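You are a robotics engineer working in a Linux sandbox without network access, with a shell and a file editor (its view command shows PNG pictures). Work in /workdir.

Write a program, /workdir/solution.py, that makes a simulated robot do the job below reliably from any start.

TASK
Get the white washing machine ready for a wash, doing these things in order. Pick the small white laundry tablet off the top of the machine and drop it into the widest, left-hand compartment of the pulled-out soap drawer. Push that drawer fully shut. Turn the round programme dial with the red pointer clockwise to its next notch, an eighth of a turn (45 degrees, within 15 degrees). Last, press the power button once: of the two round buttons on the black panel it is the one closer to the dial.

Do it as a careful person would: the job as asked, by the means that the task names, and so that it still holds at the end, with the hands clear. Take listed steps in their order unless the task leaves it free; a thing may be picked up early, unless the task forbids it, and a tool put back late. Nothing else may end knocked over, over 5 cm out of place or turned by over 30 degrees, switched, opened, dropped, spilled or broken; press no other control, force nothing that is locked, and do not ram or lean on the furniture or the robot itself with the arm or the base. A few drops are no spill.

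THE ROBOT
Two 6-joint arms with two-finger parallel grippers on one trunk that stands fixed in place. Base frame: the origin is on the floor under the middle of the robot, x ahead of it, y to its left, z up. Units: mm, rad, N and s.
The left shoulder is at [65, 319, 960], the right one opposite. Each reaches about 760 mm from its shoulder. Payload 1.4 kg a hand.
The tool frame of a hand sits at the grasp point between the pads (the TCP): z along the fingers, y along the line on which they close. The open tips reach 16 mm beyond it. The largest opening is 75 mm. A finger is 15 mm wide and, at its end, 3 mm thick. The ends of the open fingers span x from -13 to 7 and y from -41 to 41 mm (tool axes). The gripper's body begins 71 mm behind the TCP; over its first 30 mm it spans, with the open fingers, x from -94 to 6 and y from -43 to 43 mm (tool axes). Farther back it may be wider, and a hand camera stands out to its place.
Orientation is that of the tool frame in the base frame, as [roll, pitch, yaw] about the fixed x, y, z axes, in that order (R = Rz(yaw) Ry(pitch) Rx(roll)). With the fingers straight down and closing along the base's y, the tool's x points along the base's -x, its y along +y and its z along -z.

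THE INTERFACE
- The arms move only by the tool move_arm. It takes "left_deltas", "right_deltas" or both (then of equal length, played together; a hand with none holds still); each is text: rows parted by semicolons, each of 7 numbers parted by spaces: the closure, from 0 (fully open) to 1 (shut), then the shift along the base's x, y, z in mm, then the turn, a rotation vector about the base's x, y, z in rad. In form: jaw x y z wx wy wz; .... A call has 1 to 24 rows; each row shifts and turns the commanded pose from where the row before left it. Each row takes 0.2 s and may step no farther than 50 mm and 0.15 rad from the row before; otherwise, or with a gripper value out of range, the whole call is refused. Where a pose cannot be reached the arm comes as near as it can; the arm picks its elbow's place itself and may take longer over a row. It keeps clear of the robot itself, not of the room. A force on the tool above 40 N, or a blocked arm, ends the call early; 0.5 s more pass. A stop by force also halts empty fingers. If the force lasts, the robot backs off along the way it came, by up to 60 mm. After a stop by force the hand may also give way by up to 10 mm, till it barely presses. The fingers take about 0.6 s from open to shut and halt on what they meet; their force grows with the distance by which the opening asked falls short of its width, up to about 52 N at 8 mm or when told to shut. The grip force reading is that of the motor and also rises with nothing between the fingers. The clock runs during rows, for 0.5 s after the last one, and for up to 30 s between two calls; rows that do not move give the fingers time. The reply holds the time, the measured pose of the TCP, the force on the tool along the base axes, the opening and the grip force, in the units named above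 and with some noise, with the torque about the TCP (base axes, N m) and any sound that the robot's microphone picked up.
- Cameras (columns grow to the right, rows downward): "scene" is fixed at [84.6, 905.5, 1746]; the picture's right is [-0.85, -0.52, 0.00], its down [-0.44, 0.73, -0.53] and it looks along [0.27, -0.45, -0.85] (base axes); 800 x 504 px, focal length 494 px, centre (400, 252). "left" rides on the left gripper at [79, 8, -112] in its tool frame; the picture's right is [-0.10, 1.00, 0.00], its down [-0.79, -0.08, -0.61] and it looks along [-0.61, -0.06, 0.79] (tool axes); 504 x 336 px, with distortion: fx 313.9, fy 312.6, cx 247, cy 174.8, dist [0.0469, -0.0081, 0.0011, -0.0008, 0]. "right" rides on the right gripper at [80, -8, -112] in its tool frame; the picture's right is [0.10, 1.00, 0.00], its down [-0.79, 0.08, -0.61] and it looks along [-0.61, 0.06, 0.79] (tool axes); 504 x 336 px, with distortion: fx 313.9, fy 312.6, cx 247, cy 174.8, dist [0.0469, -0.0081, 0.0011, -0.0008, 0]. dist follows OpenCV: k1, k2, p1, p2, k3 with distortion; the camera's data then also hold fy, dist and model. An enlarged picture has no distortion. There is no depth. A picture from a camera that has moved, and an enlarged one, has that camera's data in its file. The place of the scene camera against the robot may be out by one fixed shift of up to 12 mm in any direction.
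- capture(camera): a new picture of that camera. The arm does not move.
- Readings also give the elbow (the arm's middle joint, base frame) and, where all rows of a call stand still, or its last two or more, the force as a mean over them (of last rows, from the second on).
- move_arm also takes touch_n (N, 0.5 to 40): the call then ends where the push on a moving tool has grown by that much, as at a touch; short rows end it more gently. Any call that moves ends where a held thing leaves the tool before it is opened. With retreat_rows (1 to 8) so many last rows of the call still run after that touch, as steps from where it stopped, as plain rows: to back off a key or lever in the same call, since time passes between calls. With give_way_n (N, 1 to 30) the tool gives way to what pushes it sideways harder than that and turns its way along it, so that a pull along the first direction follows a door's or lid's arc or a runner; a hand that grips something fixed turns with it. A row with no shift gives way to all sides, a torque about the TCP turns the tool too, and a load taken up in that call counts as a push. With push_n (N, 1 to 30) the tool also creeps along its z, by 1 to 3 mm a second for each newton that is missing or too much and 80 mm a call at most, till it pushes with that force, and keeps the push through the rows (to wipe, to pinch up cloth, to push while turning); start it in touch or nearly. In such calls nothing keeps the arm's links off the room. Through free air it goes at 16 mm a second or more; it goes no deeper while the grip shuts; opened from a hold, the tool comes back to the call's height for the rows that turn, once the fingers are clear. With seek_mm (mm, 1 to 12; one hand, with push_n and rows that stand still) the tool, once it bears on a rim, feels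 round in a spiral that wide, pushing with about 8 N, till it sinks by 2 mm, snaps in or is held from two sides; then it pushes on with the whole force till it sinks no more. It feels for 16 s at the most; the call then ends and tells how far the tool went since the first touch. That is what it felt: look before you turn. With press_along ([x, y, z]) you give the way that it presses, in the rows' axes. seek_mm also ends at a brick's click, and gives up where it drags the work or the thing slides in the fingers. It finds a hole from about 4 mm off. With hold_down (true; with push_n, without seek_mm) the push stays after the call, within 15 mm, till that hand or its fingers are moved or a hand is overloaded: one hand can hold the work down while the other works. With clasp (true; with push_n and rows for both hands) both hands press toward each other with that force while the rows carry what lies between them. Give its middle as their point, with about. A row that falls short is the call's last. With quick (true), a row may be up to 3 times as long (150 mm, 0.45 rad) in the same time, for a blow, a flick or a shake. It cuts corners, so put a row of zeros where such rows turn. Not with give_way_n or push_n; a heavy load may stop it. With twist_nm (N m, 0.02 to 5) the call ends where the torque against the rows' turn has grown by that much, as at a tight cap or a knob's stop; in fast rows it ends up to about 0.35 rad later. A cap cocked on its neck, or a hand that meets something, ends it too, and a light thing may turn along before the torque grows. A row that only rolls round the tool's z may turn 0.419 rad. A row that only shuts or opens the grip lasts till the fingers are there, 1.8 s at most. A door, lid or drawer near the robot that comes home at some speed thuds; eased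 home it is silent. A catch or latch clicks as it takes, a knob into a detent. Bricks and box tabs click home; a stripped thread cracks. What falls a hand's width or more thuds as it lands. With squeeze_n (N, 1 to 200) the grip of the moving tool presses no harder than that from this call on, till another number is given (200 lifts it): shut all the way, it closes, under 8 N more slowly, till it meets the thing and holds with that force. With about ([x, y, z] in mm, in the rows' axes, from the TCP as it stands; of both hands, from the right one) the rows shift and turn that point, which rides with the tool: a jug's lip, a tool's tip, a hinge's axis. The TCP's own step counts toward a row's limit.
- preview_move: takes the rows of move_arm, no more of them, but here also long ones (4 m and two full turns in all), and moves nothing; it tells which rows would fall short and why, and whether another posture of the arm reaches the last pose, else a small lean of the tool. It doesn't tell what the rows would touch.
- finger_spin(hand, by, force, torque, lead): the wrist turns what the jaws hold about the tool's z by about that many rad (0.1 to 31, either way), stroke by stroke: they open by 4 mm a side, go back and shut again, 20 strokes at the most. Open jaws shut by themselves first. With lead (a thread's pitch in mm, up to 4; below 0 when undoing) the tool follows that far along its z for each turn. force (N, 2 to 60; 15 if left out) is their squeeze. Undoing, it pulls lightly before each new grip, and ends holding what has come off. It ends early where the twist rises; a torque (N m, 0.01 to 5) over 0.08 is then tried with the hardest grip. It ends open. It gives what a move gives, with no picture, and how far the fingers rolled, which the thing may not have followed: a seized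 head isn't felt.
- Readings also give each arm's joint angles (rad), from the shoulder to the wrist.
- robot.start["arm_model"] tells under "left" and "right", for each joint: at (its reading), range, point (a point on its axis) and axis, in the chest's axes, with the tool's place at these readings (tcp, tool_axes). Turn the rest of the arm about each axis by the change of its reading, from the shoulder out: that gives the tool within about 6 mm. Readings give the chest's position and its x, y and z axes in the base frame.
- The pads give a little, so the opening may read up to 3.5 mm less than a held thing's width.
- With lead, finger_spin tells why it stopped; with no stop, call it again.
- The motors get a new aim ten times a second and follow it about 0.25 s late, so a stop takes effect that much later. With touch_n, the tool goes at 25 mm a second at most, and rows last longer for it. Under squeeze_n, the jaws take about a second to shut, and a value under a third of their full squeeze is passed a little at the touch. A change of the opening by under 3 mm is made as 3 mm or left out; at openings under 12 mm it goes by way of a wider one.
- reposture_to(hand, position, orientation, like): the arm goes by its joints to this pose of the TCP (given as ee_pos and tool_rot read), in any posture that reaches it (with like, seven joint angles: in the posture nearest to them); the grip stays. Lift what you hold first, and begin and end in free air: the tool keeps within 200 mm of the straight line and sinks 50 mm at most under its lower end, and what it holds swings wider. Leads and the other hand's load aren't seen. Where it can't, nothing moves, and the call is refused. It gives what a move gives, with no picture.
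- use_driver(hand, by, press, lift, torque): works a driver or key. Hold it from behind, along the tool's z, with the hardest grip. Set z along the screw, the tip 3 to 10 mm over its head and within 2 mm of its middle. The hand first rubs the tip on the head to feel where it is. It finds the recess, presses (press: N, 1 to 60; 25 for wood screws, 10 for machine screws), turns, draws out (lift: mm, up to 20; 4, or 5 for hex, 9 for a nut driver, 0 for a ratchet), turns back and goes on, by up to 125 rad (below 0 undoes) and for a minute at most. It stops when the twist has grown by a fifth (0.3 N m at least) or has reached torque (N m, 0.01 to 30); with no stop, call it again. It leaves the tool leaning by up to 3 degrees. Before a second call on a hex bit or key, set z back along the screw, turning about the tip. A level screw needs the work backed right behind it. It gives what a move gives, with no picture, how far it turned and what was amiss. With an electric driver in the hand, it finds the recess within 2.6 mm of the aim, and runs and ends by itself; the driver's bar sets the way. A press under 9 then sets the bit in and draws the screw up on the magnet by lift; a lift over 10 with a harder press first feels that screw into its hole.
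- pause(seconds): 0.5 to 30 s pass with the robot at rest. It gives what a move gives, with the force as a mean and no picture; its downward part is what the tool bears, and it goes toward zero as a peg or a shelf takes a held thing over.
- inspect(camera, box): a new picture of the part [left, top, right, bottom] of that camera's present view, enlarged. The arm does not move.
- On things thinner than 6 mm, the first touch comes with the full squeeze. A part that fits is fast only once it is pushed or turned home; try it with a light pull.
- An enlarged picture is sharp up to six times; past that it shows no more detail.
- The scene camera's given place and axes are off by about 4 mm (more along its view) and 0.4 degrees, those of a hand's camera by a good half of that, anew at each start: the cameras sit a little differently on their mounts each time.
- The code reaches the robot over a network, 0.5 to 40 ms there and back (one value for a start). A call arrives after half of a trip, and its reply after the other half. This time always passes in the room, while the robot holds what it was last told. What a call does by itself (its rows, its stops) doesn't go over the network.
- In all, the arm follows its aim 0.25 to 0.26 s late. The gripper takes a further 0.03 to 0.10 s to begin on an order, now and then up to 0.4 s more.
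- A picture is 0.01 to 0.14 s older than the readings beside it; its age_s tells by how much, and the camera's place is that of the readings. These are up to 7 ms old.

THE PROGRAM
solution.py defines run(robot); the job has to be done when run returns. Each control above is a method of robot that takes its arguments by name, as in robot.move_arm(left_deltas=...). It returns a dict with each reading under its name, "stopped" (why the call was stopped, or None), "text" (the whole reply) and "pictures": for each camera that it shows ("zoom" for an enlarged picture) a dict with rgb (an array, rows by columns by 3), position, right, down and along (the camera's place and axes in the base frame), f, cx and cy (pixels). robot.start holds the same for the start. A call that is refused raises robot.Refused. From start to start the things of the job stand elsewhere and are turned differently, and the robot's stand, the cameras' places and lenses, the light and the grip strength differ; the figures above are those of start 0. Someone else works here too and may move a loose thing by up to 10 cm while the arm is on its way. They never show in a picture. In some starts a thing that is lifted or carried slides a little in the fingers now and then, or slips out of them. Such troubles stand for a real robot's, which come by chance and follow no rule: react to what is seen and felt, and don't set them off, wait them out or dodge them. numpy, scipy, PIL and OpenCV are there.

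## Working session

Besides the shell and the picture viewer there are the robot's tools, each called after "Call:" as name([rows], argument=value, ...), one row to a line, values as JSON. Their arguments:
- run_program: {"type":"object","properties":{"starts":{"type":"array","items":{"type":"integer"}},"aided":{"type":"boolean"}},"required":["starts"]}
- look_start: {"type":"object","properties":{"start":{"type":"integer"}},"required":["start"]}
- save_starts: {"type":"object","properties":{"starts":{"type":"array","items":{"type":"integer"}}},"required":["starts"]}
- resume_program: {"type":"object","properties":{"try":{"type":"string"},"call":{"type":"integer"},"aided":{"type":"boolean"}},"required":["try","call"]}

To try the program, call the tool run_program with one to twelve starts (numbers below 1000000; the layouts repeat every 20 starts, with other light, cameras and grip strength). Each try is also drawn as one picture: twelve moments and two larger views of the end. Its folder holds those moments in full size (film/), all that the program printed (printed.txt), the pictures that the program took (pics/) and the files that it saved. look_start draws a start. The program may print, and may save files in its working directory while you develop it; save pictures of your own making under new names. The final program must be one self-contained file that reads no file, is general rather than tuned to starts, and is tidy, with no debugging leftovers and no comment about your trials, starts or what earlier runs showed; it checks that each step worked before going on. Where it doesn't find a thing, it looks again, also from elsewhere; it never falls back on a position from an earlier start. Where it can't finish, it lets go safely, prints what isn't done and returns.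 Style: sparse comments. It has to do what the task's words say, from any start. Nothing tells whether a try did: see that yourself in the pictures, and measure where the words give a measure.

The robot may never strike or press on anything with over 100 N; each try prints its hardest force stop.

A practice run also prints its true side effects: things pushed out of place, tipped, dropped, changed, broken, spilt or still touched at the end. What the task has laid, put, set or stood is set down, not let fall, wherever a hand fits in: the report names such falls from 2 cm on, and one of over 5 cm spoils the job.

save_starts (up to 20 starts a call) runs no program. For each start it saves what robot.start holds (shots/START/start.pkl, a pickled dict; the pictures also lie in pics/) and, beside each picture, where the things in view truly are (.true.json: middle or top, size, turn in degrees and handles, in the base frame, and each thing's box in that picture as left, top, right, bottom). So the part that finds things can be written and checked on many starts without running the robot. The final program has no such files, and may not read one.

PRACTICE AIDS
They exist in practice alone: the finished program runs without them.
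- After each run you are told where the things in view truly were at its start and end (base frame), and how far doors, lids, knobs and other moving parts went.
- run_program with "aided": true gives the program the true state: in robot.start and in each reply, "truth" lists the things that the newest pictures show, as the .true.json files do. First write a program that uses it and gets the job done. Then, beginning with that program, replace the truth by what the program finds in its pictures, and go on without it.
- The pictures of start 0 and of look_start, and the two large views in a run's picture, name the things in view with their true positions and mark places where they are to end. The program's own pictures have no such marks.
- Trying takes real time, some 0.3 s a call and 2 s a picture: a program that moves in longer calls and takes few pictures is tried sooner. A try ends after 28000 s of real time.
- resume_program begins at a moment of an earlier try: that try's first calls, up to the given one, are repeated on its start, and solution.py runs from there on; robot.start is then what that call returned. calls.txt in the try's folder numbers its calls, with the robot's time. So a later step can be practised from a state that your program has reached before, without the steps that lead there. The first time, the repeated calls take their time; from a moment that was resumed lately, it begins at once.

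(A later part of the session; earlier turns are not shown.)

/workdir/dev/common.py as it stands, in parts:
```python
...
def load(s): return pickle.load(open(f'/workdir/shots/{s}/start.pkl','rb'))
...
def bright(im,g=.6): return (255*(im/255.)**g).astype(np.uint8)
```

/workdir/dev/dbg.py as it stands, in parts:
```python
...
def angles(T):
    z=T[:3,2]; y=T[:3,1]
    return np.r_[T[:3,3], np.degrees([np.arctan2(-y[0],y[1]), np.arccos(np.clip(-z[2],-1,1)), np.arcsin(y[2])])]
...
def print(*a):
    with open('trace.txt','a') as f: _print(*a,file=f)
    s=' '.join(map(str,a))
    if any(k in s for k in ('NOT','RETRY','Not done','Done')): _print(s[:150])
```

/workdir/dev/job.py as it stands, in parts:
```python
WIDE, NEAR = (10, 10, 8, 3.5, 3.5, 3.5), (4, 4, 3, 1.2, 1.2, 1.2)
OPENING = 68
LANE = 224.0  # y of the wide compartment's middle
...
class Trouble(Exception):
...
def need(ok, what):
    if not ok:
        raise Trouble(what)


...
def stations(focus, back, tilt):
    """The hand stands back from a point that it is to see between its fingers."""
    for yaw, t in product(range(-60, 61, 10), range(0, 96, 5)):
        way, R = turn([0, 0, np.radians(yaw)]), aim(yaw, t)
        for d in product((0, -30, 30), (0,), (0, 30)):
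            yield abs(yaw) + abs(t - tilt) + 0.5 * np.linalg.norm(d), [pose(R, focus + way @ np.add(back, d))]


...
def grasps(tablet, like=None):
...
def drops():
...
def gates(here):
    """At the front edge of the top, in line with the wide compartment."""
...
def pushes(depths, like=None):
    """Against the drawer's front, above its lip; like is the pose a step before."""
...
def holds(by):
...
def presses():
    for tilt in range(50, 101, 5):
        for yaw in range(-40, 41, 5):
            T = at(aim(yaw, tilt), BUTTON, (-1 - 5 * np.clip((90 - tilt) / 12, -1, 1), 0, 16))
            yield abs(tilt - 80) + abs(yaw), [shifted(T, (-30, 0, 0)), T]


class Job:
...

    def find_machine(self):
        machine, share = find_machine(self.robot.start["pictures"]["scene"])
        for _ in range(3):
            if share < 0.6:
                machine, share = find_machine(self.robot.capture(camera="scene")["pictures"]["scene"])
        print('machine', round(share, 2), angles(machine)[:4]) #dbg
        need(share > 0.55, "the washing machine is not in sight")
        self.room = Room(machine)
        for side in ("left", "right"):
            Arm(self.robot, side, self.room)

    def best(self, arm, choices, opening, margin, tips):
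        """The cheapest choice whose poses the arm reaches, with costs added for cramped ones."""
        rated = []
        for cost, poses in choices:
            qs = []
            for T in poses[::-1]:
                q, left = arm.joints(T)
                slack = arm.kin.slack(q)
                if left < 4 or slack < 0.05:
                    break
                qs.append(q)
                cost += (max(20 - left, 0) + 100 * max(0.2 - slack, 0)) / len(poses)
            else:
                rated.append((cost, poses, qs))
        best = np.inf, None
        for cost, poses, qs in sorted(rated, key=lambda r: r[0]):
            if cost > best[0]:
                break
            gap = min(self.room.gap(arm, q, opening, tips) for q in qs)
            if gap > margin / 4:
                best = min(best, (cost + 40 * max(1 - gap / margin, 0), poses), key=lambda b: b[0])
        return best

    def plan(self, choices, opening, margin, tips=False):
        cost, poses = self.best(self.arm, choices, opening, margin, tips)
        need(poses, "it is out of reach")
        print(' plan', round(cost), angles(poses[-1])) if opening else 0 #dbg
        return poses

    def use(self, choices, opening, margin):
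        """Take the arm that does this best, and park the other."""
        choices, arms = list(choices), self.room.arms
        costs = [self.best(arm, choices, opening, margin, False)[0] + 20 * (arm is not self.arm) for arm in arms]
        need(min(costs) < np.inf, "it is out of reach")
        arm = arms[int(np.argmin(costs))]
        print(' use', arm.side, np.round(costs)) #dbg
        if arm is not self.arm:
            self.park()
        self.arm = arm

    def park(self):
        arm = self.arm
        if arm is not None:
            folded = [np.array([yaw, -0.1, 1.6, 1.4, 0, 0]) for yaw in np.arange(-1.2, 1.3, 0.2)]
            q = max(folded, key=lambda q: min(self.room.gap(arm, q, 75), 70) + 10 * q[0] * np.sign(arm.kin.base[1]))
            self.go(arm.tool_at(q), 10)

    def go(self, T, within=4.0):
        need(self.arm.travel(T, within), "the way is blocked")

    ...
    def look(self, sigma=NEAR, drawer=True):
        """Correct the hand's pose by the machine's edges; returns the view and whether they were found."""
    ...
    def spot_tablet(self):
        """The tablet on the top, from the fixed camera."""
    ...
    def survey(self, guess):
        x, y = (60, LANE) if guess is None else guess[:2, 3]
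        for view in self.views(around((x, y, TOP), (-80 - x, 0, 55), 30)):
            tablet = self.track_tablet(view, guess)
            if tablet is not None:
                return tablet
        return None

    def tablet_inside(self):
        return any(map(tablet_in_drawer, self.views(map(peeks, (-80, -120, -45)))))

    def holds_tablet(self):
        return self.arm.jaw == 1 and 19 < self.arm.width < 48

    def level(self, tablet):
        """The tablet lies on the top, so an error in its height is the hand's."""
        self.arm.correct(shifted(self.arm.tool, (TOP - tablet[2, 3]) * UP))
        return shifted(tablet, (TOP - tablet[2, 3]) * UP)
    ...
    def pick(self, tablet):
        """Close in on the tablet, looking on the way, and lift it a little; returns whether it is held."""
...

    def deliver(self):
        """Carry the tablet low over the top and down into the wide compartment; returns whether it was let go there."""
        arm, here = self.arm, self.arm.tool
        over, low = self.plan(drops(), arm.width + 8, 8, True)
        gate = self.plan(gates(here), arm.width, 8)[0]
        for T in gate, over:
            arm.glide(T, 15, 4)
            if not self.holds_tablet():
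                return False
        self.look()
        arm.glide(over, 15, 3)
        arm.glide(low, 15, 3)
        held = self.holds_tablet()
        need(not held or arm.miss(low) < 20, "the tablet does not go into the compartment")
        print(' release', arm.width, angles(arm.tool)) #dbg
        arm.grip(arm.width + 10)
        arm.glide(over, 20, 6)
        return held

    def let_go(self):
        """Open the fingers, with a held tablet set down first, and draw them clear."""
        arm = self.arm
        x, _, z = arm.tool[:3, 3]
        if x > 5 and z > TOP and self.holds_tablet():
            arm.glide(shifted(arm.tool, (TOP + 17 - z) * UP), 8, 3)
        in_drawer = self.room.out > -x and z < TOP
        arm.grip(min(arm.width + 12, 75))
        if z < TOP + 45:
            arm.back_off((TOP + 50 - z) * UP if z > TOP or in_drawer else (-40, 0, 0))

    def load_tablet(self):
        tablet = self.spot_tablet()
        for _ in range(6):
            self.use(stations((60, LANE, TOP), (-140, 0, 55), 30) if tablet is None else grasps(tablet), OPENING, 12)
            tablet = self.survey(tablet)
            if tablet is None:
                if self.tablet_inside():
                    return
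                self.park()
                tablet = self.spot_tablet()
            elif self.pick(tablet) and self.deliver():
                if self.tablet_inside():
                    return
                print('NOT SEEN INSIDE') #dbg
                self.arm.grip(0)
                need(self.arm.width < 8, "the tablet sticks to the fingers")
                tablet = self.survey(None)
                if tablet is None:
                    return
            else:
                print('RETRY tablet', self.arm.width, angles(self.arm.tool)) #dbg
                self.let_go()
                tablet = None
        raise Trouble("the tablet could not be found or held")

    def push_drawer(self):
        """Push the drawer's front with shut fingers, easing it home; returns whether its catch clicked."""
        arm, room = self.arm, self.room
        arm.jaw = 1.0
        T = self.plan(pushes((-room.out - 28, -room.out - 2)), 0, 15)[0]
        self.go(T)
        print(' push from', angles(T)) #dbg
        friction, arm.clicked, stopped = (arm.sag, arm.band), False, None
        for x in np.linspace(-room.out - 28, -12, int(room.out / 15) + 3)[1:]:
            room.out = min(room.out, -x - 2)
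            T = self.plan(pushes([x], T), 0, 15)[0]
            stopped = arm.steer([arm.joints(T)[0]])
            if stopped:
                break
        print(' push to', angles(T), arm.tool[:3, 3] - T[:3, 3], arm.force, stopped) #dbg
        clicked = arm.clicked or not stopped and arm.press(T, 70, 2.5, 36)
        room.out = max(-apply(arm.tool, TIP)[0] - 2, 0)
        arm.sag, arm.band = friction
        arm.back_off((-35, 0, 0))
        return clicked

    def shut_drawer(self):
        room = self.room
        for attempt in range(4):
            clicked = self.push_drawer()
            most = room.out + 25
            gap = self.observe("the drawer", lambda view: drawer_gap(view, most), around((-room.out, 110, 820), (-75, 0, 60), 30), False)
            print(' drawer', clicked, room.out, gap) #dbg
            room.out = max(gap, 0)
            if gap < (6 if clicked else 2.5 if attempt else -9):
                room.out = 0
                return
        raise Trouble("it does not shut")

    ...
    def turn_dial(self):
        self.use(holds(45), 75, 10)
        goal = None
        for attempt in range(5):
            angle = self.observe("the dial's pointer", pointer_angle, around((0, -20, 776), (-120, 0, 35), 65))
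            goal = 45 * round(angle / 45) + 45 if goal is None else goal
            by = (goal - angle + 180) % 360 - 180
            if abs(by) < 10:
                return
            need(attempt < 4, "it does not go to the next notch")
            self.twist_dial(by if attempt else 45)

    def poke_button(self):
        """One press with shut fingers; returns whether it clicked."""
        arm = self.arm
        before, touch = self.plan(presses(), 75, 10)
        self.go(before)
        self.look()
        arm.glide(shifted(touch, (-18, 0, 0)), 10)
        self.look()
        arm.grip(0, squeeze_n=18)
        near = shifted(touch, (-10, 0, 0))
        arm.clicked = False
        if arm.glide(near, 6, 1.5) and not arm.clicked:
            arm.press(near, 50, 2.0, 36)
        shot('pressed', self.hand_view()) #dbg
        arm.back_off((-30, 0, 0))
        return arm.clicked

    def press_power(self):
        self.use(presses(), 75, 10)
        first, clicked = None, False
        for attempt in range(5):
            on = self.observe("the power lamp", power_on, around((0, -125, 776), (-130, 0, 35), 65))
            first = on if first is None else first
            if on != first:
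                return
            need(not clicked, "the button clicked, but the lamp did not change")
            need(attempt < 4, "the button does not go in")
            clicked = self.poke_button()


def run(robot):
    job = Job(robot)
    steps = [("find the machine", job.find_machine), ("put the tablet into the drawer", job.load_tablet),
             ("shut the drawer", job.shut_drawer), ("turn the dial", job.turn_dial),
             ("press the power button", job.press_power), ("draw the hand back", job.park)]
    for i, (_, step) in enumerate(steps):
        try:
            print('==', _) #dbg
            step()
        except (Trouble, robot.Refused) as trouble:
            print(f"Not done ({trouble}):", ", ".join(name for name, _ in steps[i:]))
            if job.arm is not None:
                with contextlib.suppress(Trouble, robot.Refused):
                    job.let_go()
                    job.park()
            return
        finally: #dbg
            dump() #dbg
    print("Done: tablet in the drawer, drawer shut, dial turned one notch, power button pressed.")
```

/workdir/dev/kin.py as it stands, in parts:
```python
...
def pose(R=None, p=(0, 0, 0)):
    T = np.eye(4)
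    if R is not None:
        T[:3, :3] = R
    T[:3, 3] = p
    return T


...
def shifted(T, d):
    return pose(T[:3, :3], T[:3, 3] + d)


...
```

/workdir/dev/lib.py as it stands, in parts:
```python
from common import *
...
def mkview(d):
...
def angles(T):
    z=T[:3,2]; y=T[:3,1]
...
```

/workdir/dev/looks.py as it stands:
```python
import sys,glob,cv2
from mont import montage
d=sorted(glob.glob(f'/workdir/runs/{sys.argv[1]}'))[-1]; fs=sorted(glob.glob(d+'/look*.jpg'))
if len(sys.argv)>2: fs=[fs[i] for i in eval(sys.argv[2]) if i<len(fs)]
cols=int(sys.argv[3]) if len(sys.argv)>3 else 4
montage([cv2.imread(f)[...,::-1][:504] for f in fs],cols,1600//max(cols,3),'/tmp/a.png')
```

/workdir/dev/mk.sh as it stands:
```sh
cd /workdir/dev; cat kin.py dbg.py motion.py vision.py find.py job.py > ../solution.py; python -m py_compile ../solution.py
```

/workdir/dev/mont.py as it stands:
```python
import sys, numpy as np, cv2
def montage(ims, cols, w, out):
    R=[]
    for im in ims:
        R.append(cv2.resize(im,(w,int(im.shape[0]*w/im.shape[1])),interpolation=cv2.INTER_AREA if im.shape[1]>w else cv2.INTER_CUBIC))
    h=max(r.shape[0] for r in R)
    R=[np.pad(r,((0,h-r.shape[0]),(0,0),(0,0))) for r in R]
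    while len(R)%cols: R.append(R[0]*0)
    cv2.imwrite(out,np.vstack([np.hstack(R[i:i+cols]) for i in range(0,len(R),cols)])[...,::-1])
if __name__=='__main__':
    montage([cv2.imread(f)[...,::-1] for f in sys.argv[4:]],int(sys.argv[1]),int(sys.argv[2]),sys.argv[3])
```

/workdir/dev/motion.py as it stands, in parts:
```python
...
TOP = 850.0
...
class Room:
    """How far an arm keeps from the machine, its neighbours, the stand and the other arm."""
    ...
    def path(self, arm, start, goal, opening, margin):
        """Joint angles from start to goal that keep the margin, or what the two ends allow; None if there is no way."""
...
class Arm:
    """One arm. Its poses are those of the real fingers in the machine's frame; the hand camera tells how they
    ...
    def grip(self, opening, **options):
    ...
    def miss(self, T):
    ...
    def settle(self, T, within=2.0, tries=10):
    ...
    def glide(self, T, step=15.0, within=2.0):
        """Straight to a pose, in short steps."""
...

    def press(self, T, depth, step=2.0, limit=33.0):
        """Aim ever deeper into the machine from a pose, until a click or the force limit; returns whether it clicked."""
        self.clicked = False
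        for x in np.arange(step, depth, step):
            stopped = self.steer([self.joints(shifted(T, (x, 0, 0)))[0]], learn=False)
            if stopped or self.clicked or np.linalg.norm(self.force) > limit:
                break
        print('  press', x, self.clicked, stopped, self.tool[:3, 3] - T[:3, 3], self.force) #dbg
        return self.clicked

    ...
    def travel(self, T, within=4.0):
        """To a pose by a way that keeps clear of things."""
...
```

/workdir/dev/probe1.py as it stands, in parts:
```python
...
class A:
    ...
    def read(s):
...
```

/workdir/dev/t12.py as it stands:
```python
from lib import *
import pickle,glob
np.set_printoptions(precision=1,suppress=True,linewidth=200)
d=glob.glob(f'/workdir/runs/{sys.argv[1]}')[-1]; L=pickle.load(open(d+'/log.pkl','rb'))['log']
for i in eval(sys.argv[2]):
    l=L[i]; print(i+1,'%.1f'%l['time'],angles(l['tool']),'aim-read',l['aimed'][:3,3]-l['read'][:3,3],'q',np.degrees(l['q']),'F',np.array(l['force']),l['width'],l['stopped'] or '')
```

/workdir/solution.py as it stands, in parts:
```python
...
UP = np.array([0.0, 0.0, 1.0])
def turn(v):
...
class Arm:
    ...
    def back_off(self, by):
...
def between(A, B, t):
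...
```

```bash
cd /workdir/dev; sed -n '/== shut/,/== turn/p' ../runs/019_start17/trace.txt | cut -c1-170; python t12.py 019_start17 'range(52,63)' | cut -c1-190; sed -n '/== shut/,/== turn/p' ../runs/019_start12/trace.txt | cut -c1-170;  python t12.py 019_start12 'range(58,67)' | cut -c1-190; sed -n '/== press/,$p' ../runs/019_start17/trace.txt | cut -c1-170; python looks.py 019_start17 'range(15,22)' 4
```

```text
== shut the drawer
 push from [-234.4  185.   796.7   -0.    70.     0. ]
   call 59 says ['heard: click', 'stopped in row 1 (left hand): the force on the tool passed its limit at 40 N (the readings are from after the stop); the commanded pose 
 push to [-28.5 185.  795.3  -0.   75.    0. ] [-7.2 -0.6  1. ] [ 0.2 -0.5  0.7] stopped in row 1 (left hand): the force on the tool passed its limit at 40 N (the reading
  look 10 0.78 114 by [10.2  7.1 -2.1] [2.8 2.7 0.4] at [-83.3 118.3 879.5   0.3  32.9   2.7] 
 drawer True 17.200119679892104 0.0
== turn the dial
53 70.0 [-117.6  184.3  794.6   -0.1   74.7   -0. ] aim-read [ 2.2  2.1 -1.5] q [ -2.4  50.1 104.  -50.9   5.9   2.3] F [-5.9  0.9  3.6] 0.3 
54 70.8 [-102.7  185.3  794.7    0.1   74.8   -0. ] aim-read [ 2.5  2.  -1.2] q [ -2.3  51.7  99.9 -48.5   6.    2.3] F [-7.   0.8  4.3] 0.6 
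55 71.5 [-86.9 185.1 795.1  -0.1  75.2  -0.1] aim-read [ 1.8  1.4 -1.2] q [ -2.2  53.5  95.5 -46.3   5.7   2.3] F [-6.1  0.7  3.6] 0.3 
56 72.3 [-73.8 184.9 794.9  -0.   75.3  -0. ] aim-read [ 3.   1.5 -0.9] q [ -2.2  55.1  91.5 -43.9   5.8   2.4] F [-8.9 -0.3  3.2] 0.3 
57 73.0 [-59.1 184.9 795.   -0.2  74.8  -0.1] aim-read [ 3.7  1.9 -0.7] q [ -2.1  56.7  86.8 -40.3   5.5   2.3] F [-7.7  0.5  2.4] 0.3 
58 73.8 [-43.8 184.8 795.4   0.   74.9   0.2] aim-read [ 3.8  1.7 -0.9] q [ -2.1  58.7  81.8 -37.5   5.8   2.6] F [-7.1  0.1  3.3] 0.3 
59 74.8 [-35.7 184.4 796.3   0.1  73.9   0.2] aim-read [10.6  2.6 -1.9] q [ -2.2  59.4  78.7 -34.1   5.9   2.5] F [ 0.2 -0.5  0.7] 0.3 stopped in row 1 (left hand): the force on the tool pas
60 76.0 [-71.8 185.  792.6  -0.1  73.6   0.1] aim-read [ 1.8 -0.6 10.5] q [ -2.2  54.9  90.2 -40.8   5.8   2.5] F [ 5.5  0.2 -4.2] 0.3 
61 78.6 [-93.5 111.2 881.6   0.   35.5  -0.1] aim-read [-0.1 -1.9 -4.3] q [-10.1  50.9  43.   49.4   9.9  -5.1] F [-6.   0.6 -1.2] 75.0 
62 82.9 [-120.   -18.8  807.6    0.    64.7    0.2] aim-read [ 0.6 -3.4  9.2] q [-28.7  48.8  88.4 -23.8  28.1  -9.4] F [ 3.9 -2.  -3.3] 75.0 
63 86.3 [-58.9  -0.1 776.6   0.1  85.8 -15.1] aim-read [ 0.6 -0.5 -2.5] q [-24.1  69.6  80.  -60.5  24.8 -14.5] F [-6.   1.9  5.6] 75.0 
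== shut the drawer
 push from [-234.4  185.   796.7   -0.    70.     0. ]
 push to [-28.5 185.  795.3  -0.   75.    0. ] [-1.  -0.5 -0.7] [-10.2   0.4   2.6] None
   call 62 says ['heard: click'] None
  press 7.5 True None [ 3.4  0.3 -0.4] [-11.5   0.8   2.8]
   call 63 says ['stopped in row 1 (left hand): the force on the tool passed its limit at 40 N (the readings are from after the stop); the commanded pose is now the measu
  look 9 0.8 123 by [ 8.6 -1.3  7. ] [-0.1  0.9  0. ] at [-74.4 111.1 887.8   0.1  34.2  -0.1] 
 drawer True 6.600292835609437 3.0
== turn the dial
59 72.5 [-29.5 184.5 794.6  -0.   74.8   0. ] aim-read [7.6 0.6 7.4] q [ -0.3  60.   77.4 -32.5  -0.4  -4.3] F [-10.2   0.4   2.6] 0.0 
60 73.2 [-27.4 185.3 794.8  -0.   74.7   0. ] aim-read [8.7 1.3 7.7] q [ -0.2  60.3  76.6 -31.8  -0.5  -4.3] F [-11.8   0.2   2.7] 0.0 
61 73.9 [-26.3 185.  794.3   0.1  74.4   0. ] aim-read [10.   0.8  8.2] q [ -0.3  60.4  76.1 -31.1  -0.4  -4.4] F [-17.4  -0.5   6. ] 0.0 
62 74.7 [-25.1 185.3 794.9   0.   74.1  -0. ] aim-read [11.3  0.8  7.6] q [ -0.2  60.4  75.5 -30.2  -0.5  -4.3] F [-11.5   0.8   2.8] 0.0 
63 75.2 [-24.3 184.7 795.4   0.   74.   -0. ] aim-read [-34.    1.8   7.6] q [ -0.3  60.4  75.2 -29.7  -0.4  -4.4] F [ 0.7 -0.6  0.3] 0.0 stopped in row 1 (left hand): the force on the tool 
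64 75.9 [-60.8 185.9 792.1   0.1  73.6   0. ] aim-read [ 2.5  1.1 10.9] q [ -0.2  55.6  87.3 -36.7  -0.4  -4.3] F [ 7.8  0.2 -4.1] 0.0 
65 80.1 [-83.  112.4 880.8   0.1  35.1   0. ] aim-read [ 0.9  0.8 -5. ] q [ -8.1  55.1  35.3  54.5   4.1 -10.8] F [-14.5   2.7  -1.6] 74.7 
66 84.7 [-117.9  -20.2  812.2   -0.2   65.    -0.1] aim-read [ 0.2 -2.4  7.9] q [-26.7  48.3  88.4 -20.5  23.4 -15.5] F [ 5.3 -1.6 -1.9] 74.7 
67 88.3 [-58.4  -2.8 779.3  -0.2  85.8 -15.1] aim-read [ 0.9  1.6 -4.1] q [-22.7  70.5  78.2 -55.7  21.6 -21.4] F [-5.7  1.2  5.2] 74.7 
== press the power button
 use left [ 7. 20.]
  look 15 0.93 177 by [0.4 0.1 1.8] [ 1.  -0.4 -0.4] at [-130.3 -124.6  812.1   -0.5   65.3    1.2] 
  lamp 16 1
 plan 7 [ -20.9 -155.   757.7   -0.    80.     0. ]
  look 16 0.81 87 by [ 2.9 -3.6 -2.6] [-0.2  0.3 -0.7] at [ -47.9 -158.8  756.9   -0.6   80.    -0.6] 
  look 17 0.83 88 by [0.2 0.2 0.2] [ 0.3 -0.1 -0. ] at [ -38.  -154.7  758.1   -0.    80.4    0.1] 
   call 98 says ['heard: click'] None
  press 26.0 True None [16.3  0.6 -9.1] [ 8.7 -7.6 -6.8]
  look 19 0.89 193 by [-2.2  5.4  1.4] [ 0.4 -0.2  1.4] at [-133.6 -118.   811.9    1.7   65.3    0.4] 
  lamp 216 22
== draw the hand back
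Done: tablet in the drawer, drawer shut, dial turned one notch, power button pressed.
```

View /tmp/a.png

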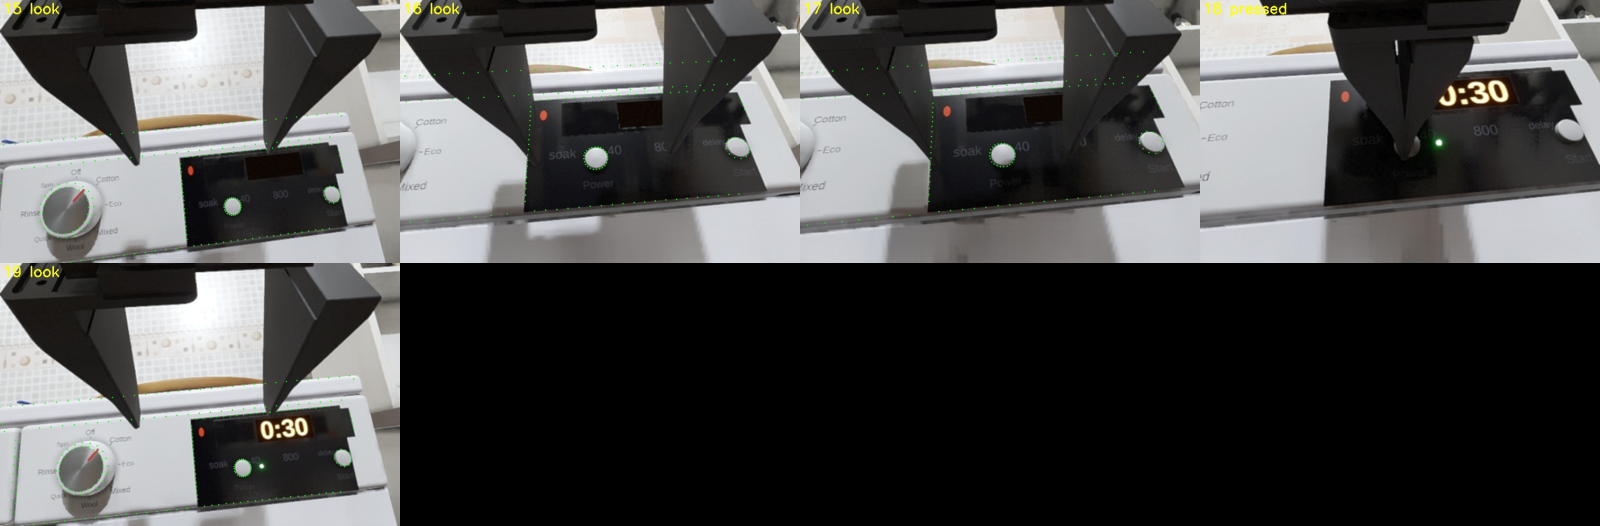

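```bash
cd /workdir/dev; python t12.py 019_start17 'range(82,100)' | cut -c1-150; python - <<'E'
import sys; sys.path.insert(0,'/workdir/dev')
from lib import *
import pickle,glob
from mont import montage
ims=[]
for d in sorted(glob.glob('/workdir/runs/01[89]_*'))[:14]:
    S=pickle.load(open(d+'/log.pkl','rb'))['shots']
    s=[s for s in S if s['tag']=='pressed'][-1]; im=s['view']['rgb'][::-1,::-1]
    c=bright(np.ascontiguousarray(im[140:240,205:305]),.5); c=cv2.resize(c,None,fx=2.3,fy=2.3,interpolation=cv2.INTER_CUBIC)
    cv2.putText(c,d[-7:],(2,15),0,.5,(255,255,0),1); ims.append(c)
montage(ims,7,230,'/tmp/a.png')
E
grep -A12 "== press" ../runs/01[89]*/trace.txt | grep "  press" | cut -c9-100
```

```text
83 120.7 [ -37.9 -153.8  756.1   -0.1   79.8    1. ] aim-read [ 0.   0.7 -5.4] q [-38.4  87.1  34.5 -25.   39.4  -4. ] F [-3.9  3.2  3.1] 0.0 
84 121.4 [ -34.3 -155.4  757.    -0.    79.7    0.4] aim-read [ 0.1  1.8 -7.5] q [-38.3  88.1  32.  -23.3  39.3  -4.6] F [-9.1  6.7  3.4] 0.0 
85 122.2 [ -30.9 -154.7  758.3   -0.    80.     0.1] aim-read [ 0.1  1.2 -8.1] q [-38.   88.7  30.6 -22.8  39.   -4.7] F [-7.6  5.9  4.3] 0.0 
86 122.9 [ -29.9 -155.4  757.7   -0.    80.     0.1] aim-read [ 0.7  1.4 -7.9] q [-38.   89.2  29.4 -22.2  39.   -4.7] F [-6.7  5.2  4.1] 0.0 
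87 123.7 [ -26.8 -154.6  758.2    0.1   80.     0.1] aim-read [-0.   1.2 -8.4] q [-37.8  90.   27.6 -21.2  38.9  -4.7] F [-9.9  6.3  6.2] 0.0 
88 124.5 [ -25.6 -155.2  757.6   -0.    80.1    0.1] aim-read [ 0.3  1.1 -7.8] q [-37.7  90.7  26.5 -20.9  38.7  -4.6] F [-1.  -0.1 -0.2] 0.0 
89 125.2 [ -23.8 -153.8  757.6    0.1   80.     0.1] aim-read [ 0.8  0.3 -7.8] q [-37.5  91.   25.7 -20.4  38.7  -4.6] F [-8.5  5.6  3.4] 0.0 
90 126.0 [ -21.6 -155.2  757.1    0.    80.     0.1] aim-read [ 0.1  1.1 -7.3] q [-37.5  92.3  23.  -19.   38.6  -4.6] F [-9.2  6.1  4.2] 0.0 
91 126.7 [ -19.3 -154.5  758.     0.1   80.1    0. ] aim-read [ 0.2  1.2 -8.2] q [-37.3  92.9  21.6 -18.3  38.5  -4.6] F [-1.  -0.4  1.2] 0.0 
92 127.5 [ -17.7 -154.6  756.8    0.1   80.     0.1] aim-read [ 0.2  0.9 -7. ] q [-37.2  93.9  19.6 -17.1  38.4  -4.6] F [-8.8  6.5  5. ] 0.0 
93 128.2 [ -16.5 -155.3  756.3    0.1   80.     0.1] aim-read [ 1.1  1.9 -6.4] q [-37.2  94.9  17.6 -16.1  38.3  -4.6] F [-10.6   7.1   5.2] 0.0 
94 128.9 [ -15.5 -156.   756.1   -0.    79.9    0.1] aim-read [ 2.1  3.  -6.2] q [-37.2  95.6  16.  -15.2  38.2  -4.6] F [-11.4   6.8   5.4] 0.0 
95 129.7 [ -14.7 -156.9  755.8   -0.1   79.8    0.2] aim-read [ 2.6  4.5 -5.7] q [-37.2  96.5  14.2 -14.1  38.1  -4.7] F [-11.5   7.9   5. ] 0.0 
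96 130.4 [ -13.7 -157.1  755.9   -0.3   79.8    0.2] aim-read [ 2.4  5.6 -5.5] q [-37.1  97.   13.1 -13.5  37.8  -4.6] F [-2.5  2.   1.1] 0.0 
97 131.3 [ -12.7 -156.9  757.5   -0.3   79.4    0.4] aim-read [4.1 4.9 2.3] q [-37.   97.1  12.  -12.2  37.8  -4.6] F [-10.8   6.9   4.3] 0.0 
98 132.0 [ -14.5 -154.4  748.6   -0.4   78.8    0.9] aim-read [ 7.6  2.6 18. ] q [-36.9  97.2  13.3 -12.8  37.6  -4.5] F [ 8.6 -7.7 -6.8] 0.0 
99 133.2 [ -46.  -153.7  740.8   -0.5   78.1    1.6] aim-read [ 2.4 -3.8 18. ] q [-38.8  87.1  36.6 -24.9  39.3  -4.7] F [10.9 -8.  -5.9] 0.0 
100 134.0 [ -44.2 -152.9  747.1   -0.2   78.7    0.9] aim-read [ 1.7 -3.  11.7] q [-38.6  86.4  37.  -25.5  39.4  -4.9] F [10.7 -8.8 -8.1] 0.0 
018_start16/trace.txt-  press 10.0 True None [ 9.4 -0.2 -1.4] [-1.8 -0.1 -0.6]
018_start19/trace.txt-  press 6.0 True None [ 6.3 -1.   0.3] [-10.1   6.7   4.8]
018_start22/trace.txt-  press 12.0 True None [ 8.9 -0.  -1.8] [-3.6 -0.2  0.5]
018_start24/trace.txt-  press 12.0 True None [ 8.1 -0.8 -2. ] [-5.4 -1.5  4.1]
018_start7/trace.txt-  press 12.0 True None [ 8.9  0.8 -0.3] [-7.1  4.2  3.7]
018_start9/trace.txt-  press 16.0 True None [14.4 -0.3  0.2] [-5.3  1.5  4. ]
019_start10/trace.txt-  press 16.0 True None [13.5 -0.3 -3.4] [-4.7  1.8  1.1]
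019_start12/trace.txt-  press 14.0 True None [12.4 -1.2  0.1] [-13.9   7.9   5.7]
019_start13/trace.txt-  press 12.0 True None [11.3 -0.3 -1.6] [-7.9  3.8  3.4]
019_start15/trace.txt-  press 10.0 True None [10.   0.1  0.9] [-7.9 -2.7  3.7]
019_start17/trace.txt-  press 26.0 True None [16.3  0.6 -9.1] [ 8.7 -7.6 -6.8]
019_start18/trace.txt-  press 14.0 True None [13.6 -0.5  1.4] [-10.2   5.8   4.5]
019_start24/trace.txt-  press 10.0 True None [ 8.1 -1.5 -0.4] [-3.7 -0.6  2.2]
019_start8/trace.txt-  press 12.0 True None [10.8 -0.3 -1.3] [-7.1  3.7  4.3]
```

View /tmp/a.png

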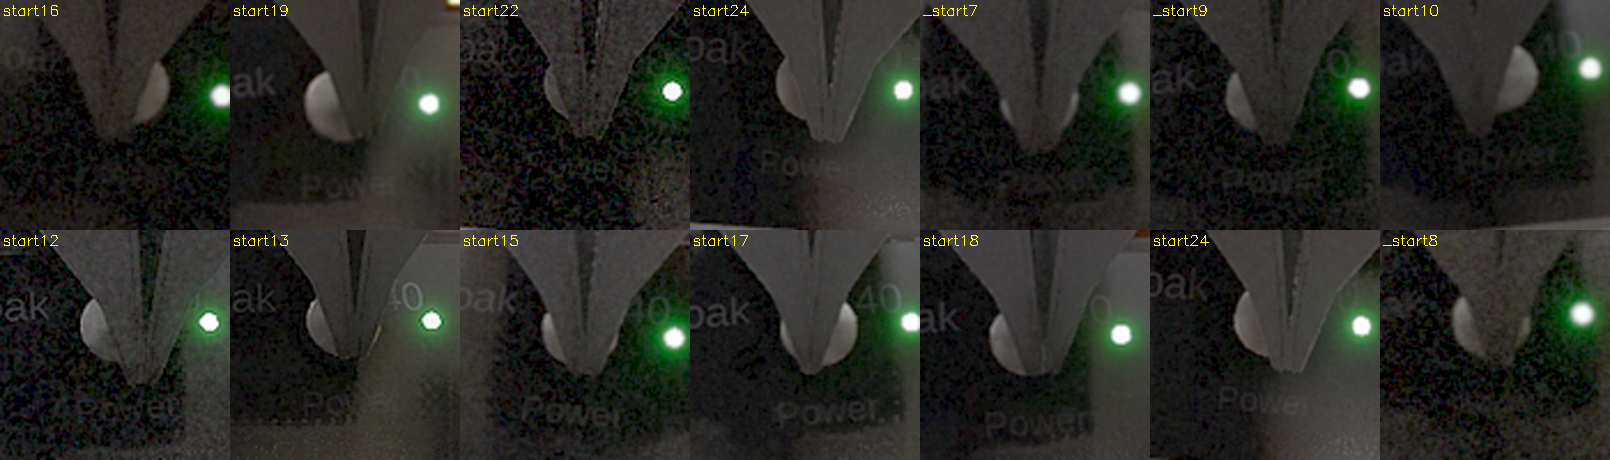

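```bash
cd /workdir/dev; python - <<'E'
p='motion.py'; s=open(p).read()
s=s.replace("def press(self, T, depth, step=2.0, limit=33.0):","def press(self, T, depth, limit):")
s=s.replace("for x in np.arange(step, depth, step):","for x in range(2, depth, 2):")
open(p,'w').write(s)

p='job.py'; s=open(p).read()
s=s.replace("yield abs(tilt - 80) + abs(yaw), [shifted(T, (-30, 0, 0)), T]","yield abs(tilt - 80) + abs(yaw), [shifted(T, (-30, 0, 0)), T, shifted(T, (14, 0, 0))]")
s=s.replace("before, touch = self.plan(presses(), 75, 10)","before, touch, _ = self.plan(presses(), 75, 10)")
s=s.replace("def poke_button(self):","def poke_button(self, force):").replace("arm.press(near, 50, 2.0, 36)","arm.press(near, 50, force)").replace("clicked = self.poke_button()","clicked = self.poke_button(30 + 10 * attempt)")
s=s.replace("def push_drawer(self):","def push_drawer(self, force):").replace("arm.press(T, 70, 2.5, 36)","arm.press(T, 80, force)").replace("clicked = self.push_drawer()","clicked = self.push_drawer(32 + 10 * attempt)")
s=s.replace('''        arm.jaw = 1.0
        T = self.plan(pushes((-room.out - 28, -room.out - 2)), 0, 15)[0]
        self.go(T)
''','''        T = self.plan(pushes((-room.out - 35, -room.out - 2)), 0, 15)[0]
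        arm.jaw = 1.0
        self.go(T)
        self.look(WIDE)
        arm.settle(T, 4)
''')
s=s.replace("np.linspace(-room.out - 28, -12, int(room.out / 15) + 3)","np.linspace(-room.out - 35, -18, int(room.out / 15) + 3)")
s=s.replace('''        need(self.arm.travel(T, within), "the way is blocked")''','''        need(any(self.arm.travel(T, within) for _ in range(3)), "the way is blocked")''')

a=s.index("    def find_machine(self"); b=s.index("    def best(")
s=s[:a]+'''    def find_machine(self):
        machine, share = find_machine(self.robot.start["pictures"]["scene"])
        for camera in "scene", "left", "right", "scene":
            if share < 0.6:
                machine, share = find_machine(self.robot.capture(camera=camera)["pictures"][camera])
        print('machine', round(share, 2), angles(machine)[:4]) #dbg
        need(share > 0.55, "the washing machine is not in sight")
        self.room = Room(machine)
        for side in "left", "right":
            Arm(self.robot, side, self.room)

'''+s[b:]

a=s.index("    def use(self"); b=s.index("    def park(")
s=s[:a]+'''    def use(self, choices, opening, margin):
        """Take the arm that does this best and park the other; returns whether either can do it."""
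        choices, arms = list(choices), self.room.arms
        costs = [self.best(arm, choices, opening, margin, False)[0] + 20 * (arm is not self.arm) for arm in arms]
        if min(costs) == np.inf:
            return False
        arm = arms[int(np.argmin(costs))]
        print(' use', arm.side, np.round(costs)) #dbg
        if arm is not self.arm:
            self.park()
        self.arm = arm
        return True

'''+s[b:]
s=s.replace("        self.use(holds(45), 75, 10)\n",'        need(self.use(holds(45), 75, 10), "the dial is out of reach")\n')
s=s.replace("        self.use(presses(), 75, 10)\n",'        need(self.use(presses(), 75, 10), "the button is out of reach")\n')

s=s.replace('''    def holds_tablet(self):
        return self.arm.jaw == 1 and 19 < self.arm.width < 48
''','''    def holds_tablet(self):
        arm = self.arm
        if arm.jaw == 1 and arm.reply["stopped"]:
            arm.grip(0)
        return arm.jaw == 1 and 12 < arm.width < 48
''')

a=s.index("    def deliver("); b=s.index("    def let_go(")
s=s[:a]+'''    def carry(self, T, within):
        """Returns whether the tablet has come along to this pose."""
        for _ in range(3):
            self.arm.glide(T, 15, within)
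            if not self.holds_tablet():
                return False
            if self.arm.miss(T) < 15:
                return True
        raise Trouble("the tablet's way is blocked")

    def deliver(self):
        """Carry the tablet low over the top and down into the wide compartment; returns whether it was let go there."""
        arm = self.arm
        over, low = self.plan(drops(), arm.width + 8, 8, True)
        gate = self.plan(gates(arm.tool), arm.width, 8)[0]
        if not (self.carry(gate, 4) and self.carry(over, 4)):
            return False
        self.look()
        if not (self.carry(over, 3) and self.carry(low, 3)):
            return False
        print(' release', arm.width, angles(arm.tool)) #dbg
        arm.grip(arm.width + 10)
        arm.glide(over, 20, 6)
        return True

'''+s[b:]

a=s.index("    def load_tablet("); b=s.index("    def push_drawer(")
s=s[:a]+'''    def load_tablet(self):
        tablet, lifted = self.spot_tablet(), False
        for _ in range(8):
            if tablet is None or not self.use(grasps(tablet), OPENING, 12):
                need(self.use(stations((60, LANE, TOP), (-140, 0, 55), 30), 75, 35), "the machine is out of reach")
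            tablet = self.survey(tablet)
            if tablet is None:
                if lifted and self.tablet_inside():
                    return
                self.park()
                tablet = self.spot_tablet()
                continue
            held = self.pick(tablet)
            lifted |= held
            if held and self.deliver():
                if self.tablet_inside():
                    return
                print('NOT SEEN INSIDE') #dbg
                self.arm.grip(0)  # it may lie hidden in the drawer, if it is neither in the hand nor on the top
                need(self.arm.width < 8, "the tablet sticks to the fingers")
                tablet = self.survey(None)
                if tablet is None:
                    return
            else:
                print('RETRY tablet', self.arm.width, angles(self.arm.tool)) #dbg
                self.let_go()
        raise Trouble("the tablet could not be found, reached or held")

'''+s[b:]
s=s.replace("        except (Trouble, robot.Refused) as trouble:\n","        except Exception as trouble:\n            import traceback; print(traceback.format_exc()) #dbg\n")
s=s.replace("with contextlib.suppress(Trouble, robot.Refused):","with contextlib.suppress(Exception):")
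open(p,'w').write(s)
E
grep -h "use " ../runs/01[89]*/trace.txt | tr '\n' ';'; cat t3.py; (timeout 550 python t3.py > /tmp/t3.txt 2>&1; tail -70 /tmp/t3.txt | cut -c1-70 | awk '{printf "%s | ", $0} NR%2==0{print ""}')
```

```text
 use right [inf 76.]; use right [inf  5.]; use right [inf 10.]; use left [69. inf]; use left [ 0. inf]; use left [15. 20.]; use right [inf 28.]; use right [inf  6.]; use right [inf 15.]; use right [inf 90.]; use right [inf 12.]; use right [inf 25.]; use left [46. inf]; use left [ 2. 81.]; use left [ 0. 20.]; use left [46. inf]; use left [12. 62.]; use left [ 0. 20.]; use left [43. inf]; use left [ 3. inf]; use left [ 0. 20.]; use left [42. inf]; use left [ 0. inf]; use left [11. 20.]; use left [42. inf]; use left [ 0. 72.]; use left [16. 20.]; use left [43. inf]; use left [ 0. 35.]; use right [inf 20.]; use left [35. inf]; use left [ 0. inf]; use left [ 7. 20.]; use left [33. inf]; use left [ 0. inf]; use left [11. 20.]; use right [inf 90.]; use right [inf 13.]; use right [inf 39.]; use left [36. inf]; use left [ 1. 46.]; use left [ 0. 20.];from common import *
for f in ('motion','vision','find'): exec(open(f+'.py').read())
out=[]
for s in [*range(20),*range(40,80)]:
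    t=time.time(); M,share=find_machine(load(s)['pictures']['scene']); Mt=true_machine(s)
    if M is None: out.append(f'{s}:NONE'); continue
    D=inverse(Mt)@M; out.append(f'{s}:({D[0,3]:.0f},{D[1,3]:.0f},{np.degrees(rotvec(D[:3,:3])[2]):.1f}) {share:.2f} {time.time()-t:.0f}s')
print(' | '.join(out))
Traceback (most recent call last): |   File "/workdir/dev/t3.py", line 5, in <module> | 
NameError: name 'time' is not defined. Did you forget to import 'time' | 
```

```bash
cd /workdir/dev; python - <<'E'
p='job.py'; s=open(p).read()
s=s.replace("tablet, lifted = self.spot_tablet(), False","tablet, touched = self.spot_tablet(), False").replace("if lifted and self.tablet_inside():","if touched and self.tablet_inside():")
s=s.replace('''            held = self.pick(tablet)
            lifted |= held
            if held and self.deliver():
''','''            touched = True
            if self.pick(tablet) and self.deliver():
''')
open(p,'w').write(s)
E
sed -i '1a import time' t3.py; (timeout 550 python t3.py > /tmp/t3.txt 2>&1; cat /tmp/t3.txt)
cat > inject.py <<'E'

_spot,_survey,_carry=Job.spot_tablet,Job.survey,Job.carry
N=dict(spot=0,survey=0,carry=0)
def wrong(t,d):
    p=t[:3,3]+d; p[0]=np.clip(p[0],20,110); p[1]=np.clip(p[1],140,280)
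    return pose(turn([0,0,.5])@t[:3,:3],p)
def spot(self):
    t=_spot(self); N['spot']+=1
    return wrong(t,np.array([50,-80*np.sign(t[1,3]-210),0])) if N['spot']==1 else t
def survey(self,g):
    t=_survey(self,g); N['survey']+=1
    return wrong(t,np.array([-50*np.sign(t[0,3]-65),-70*np.sign(t[1,3]-210),0])) if N['survey']==1 and t is not None else t
def carry(self,T,w):
    N['carry']+=1; arm=self.arm
    if N['carry'] in (1,3):
        arm.glide(between(arm.tool,T,.7),15,6); print('INJECT slip',angles(arm.tool)); arm.grip(arm.width+12); arm.back_off(12*UP) if N['carry']==1 else 0; arm.grip(0) if N['carry']==3 else 0
        return False
    return _carry(self,T,w)
Job.spot_tablet,Job.survey,Job.carry=spot,survey,carry
E
sh mk.sh; cat inject.py >> ../solution.py
```

```text
0:(1,9,-0.1) 0.88 3s | 1:(8,-12,-0.3) 0.88 3s | 2:(-10,-0,0.1) 0.78 3s | 3:(5,-8,0.2) 0.88 3s | 4:(-9,-1,-0.1) 0.78 3s | 5:(8,-7,0.1) 0.85 3s | 6:(-2,14,-0.1) 0.85 3s | 7:(-6,4,-0.2) 0.92 3s | 8:(-14,0,0.1) 0.83 3s | 9:(3,-1,0.0) 0.88 3s | 10:(5,2,0.1) 0.83 3s | 11:(4,7,-0.1) 0.85 3s | 12:(9,3,-0.2) 0.91 3s | 13:(-9,-10,0.1) 0.92 3s | 14:(2,1,-0.1) 0.77 3s | 15:(9,-9,0.3) 0.84 3s | 16:(5,6,0.2) 0.85 3s | 17:(1,-14,-0.4) 0.83 3s | 18:(4,0,0.1) 0.78 3s | 19:(9,1,-0.2) 0.89 3s | 40:(2,3,-0.2) 0.75 3s | 41:(2,-4,0.2) 0.84 3s | 42:(-6,-2,-0.3) 0.87 3s | 43:(4,-13,0.2) 0.71 9s | 44:(8,-5,-0.1) 0.84 3s | 45:(5,-4,0.2) 0.80 3s | 46:(6,12,0.6) 0.83 3s | 47:(5,-1,-0.1) 0.82 3s | 48:(5,1,0.2) 0.82 8s | 49:(1,-6,0.0) 0.78 3s | 50:(-3,7,-0.3) 0.84 3s | 51:(-7,-1,0.1) 0.90 3s | 52:(-2,5,-0.2) 0.87 3s | 53:(5,2,0.0) 0.82 3s | 54:(6,-3,-0.1) 0.86 3s | 55:(-5,2,0.4) 0.81 3s | 56:(-0,6,-0.5) 0.79 3s | 57:(-2,-3,-0.2) 0.81 3s | 58:(3,-10,-0.3) 0.88 3s | 59:(5,10,-0.0) 0.87 3s | 60:(15,7,0.4) 0.83 3s | 61:(6,-6,-0.2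) 0.86 3s | 62:(6,-3,0.6) 0.87 3s | 63:(11,5,0.7) 0.82 3s | 64:(2,-11,0.0) 0.87 3s | 65:(9,8,-0.2) 0.85 3s | 66:(-8,9,-0.0) 0.86 3s | 67:(5,-0,-0.0) 0.80 3s | 68:(4,-5,0.3) 0.85 3s | 69:(4,6,0.2) 0.89 3s | 70:(-5,6,0.3) 0.85 3s | 71:(5,-10,-0.3) 0.77 3s | 72:(11,3,-0.0) 0.81 3s | 73:(7,5,0.3) 0.78 3s | 74:(-5,7,-0.3) 0.85 3s | 75:(10,-1,0.3) 0.82 3s | 76:(4,-4,-0.4) 0.86 3s | 77:(-4,-5,0.2) 0.84 2s | 78:(-7,7,-0.1) 0.80 3s | 79:(2,5,-0.4) 0.83 3s
```

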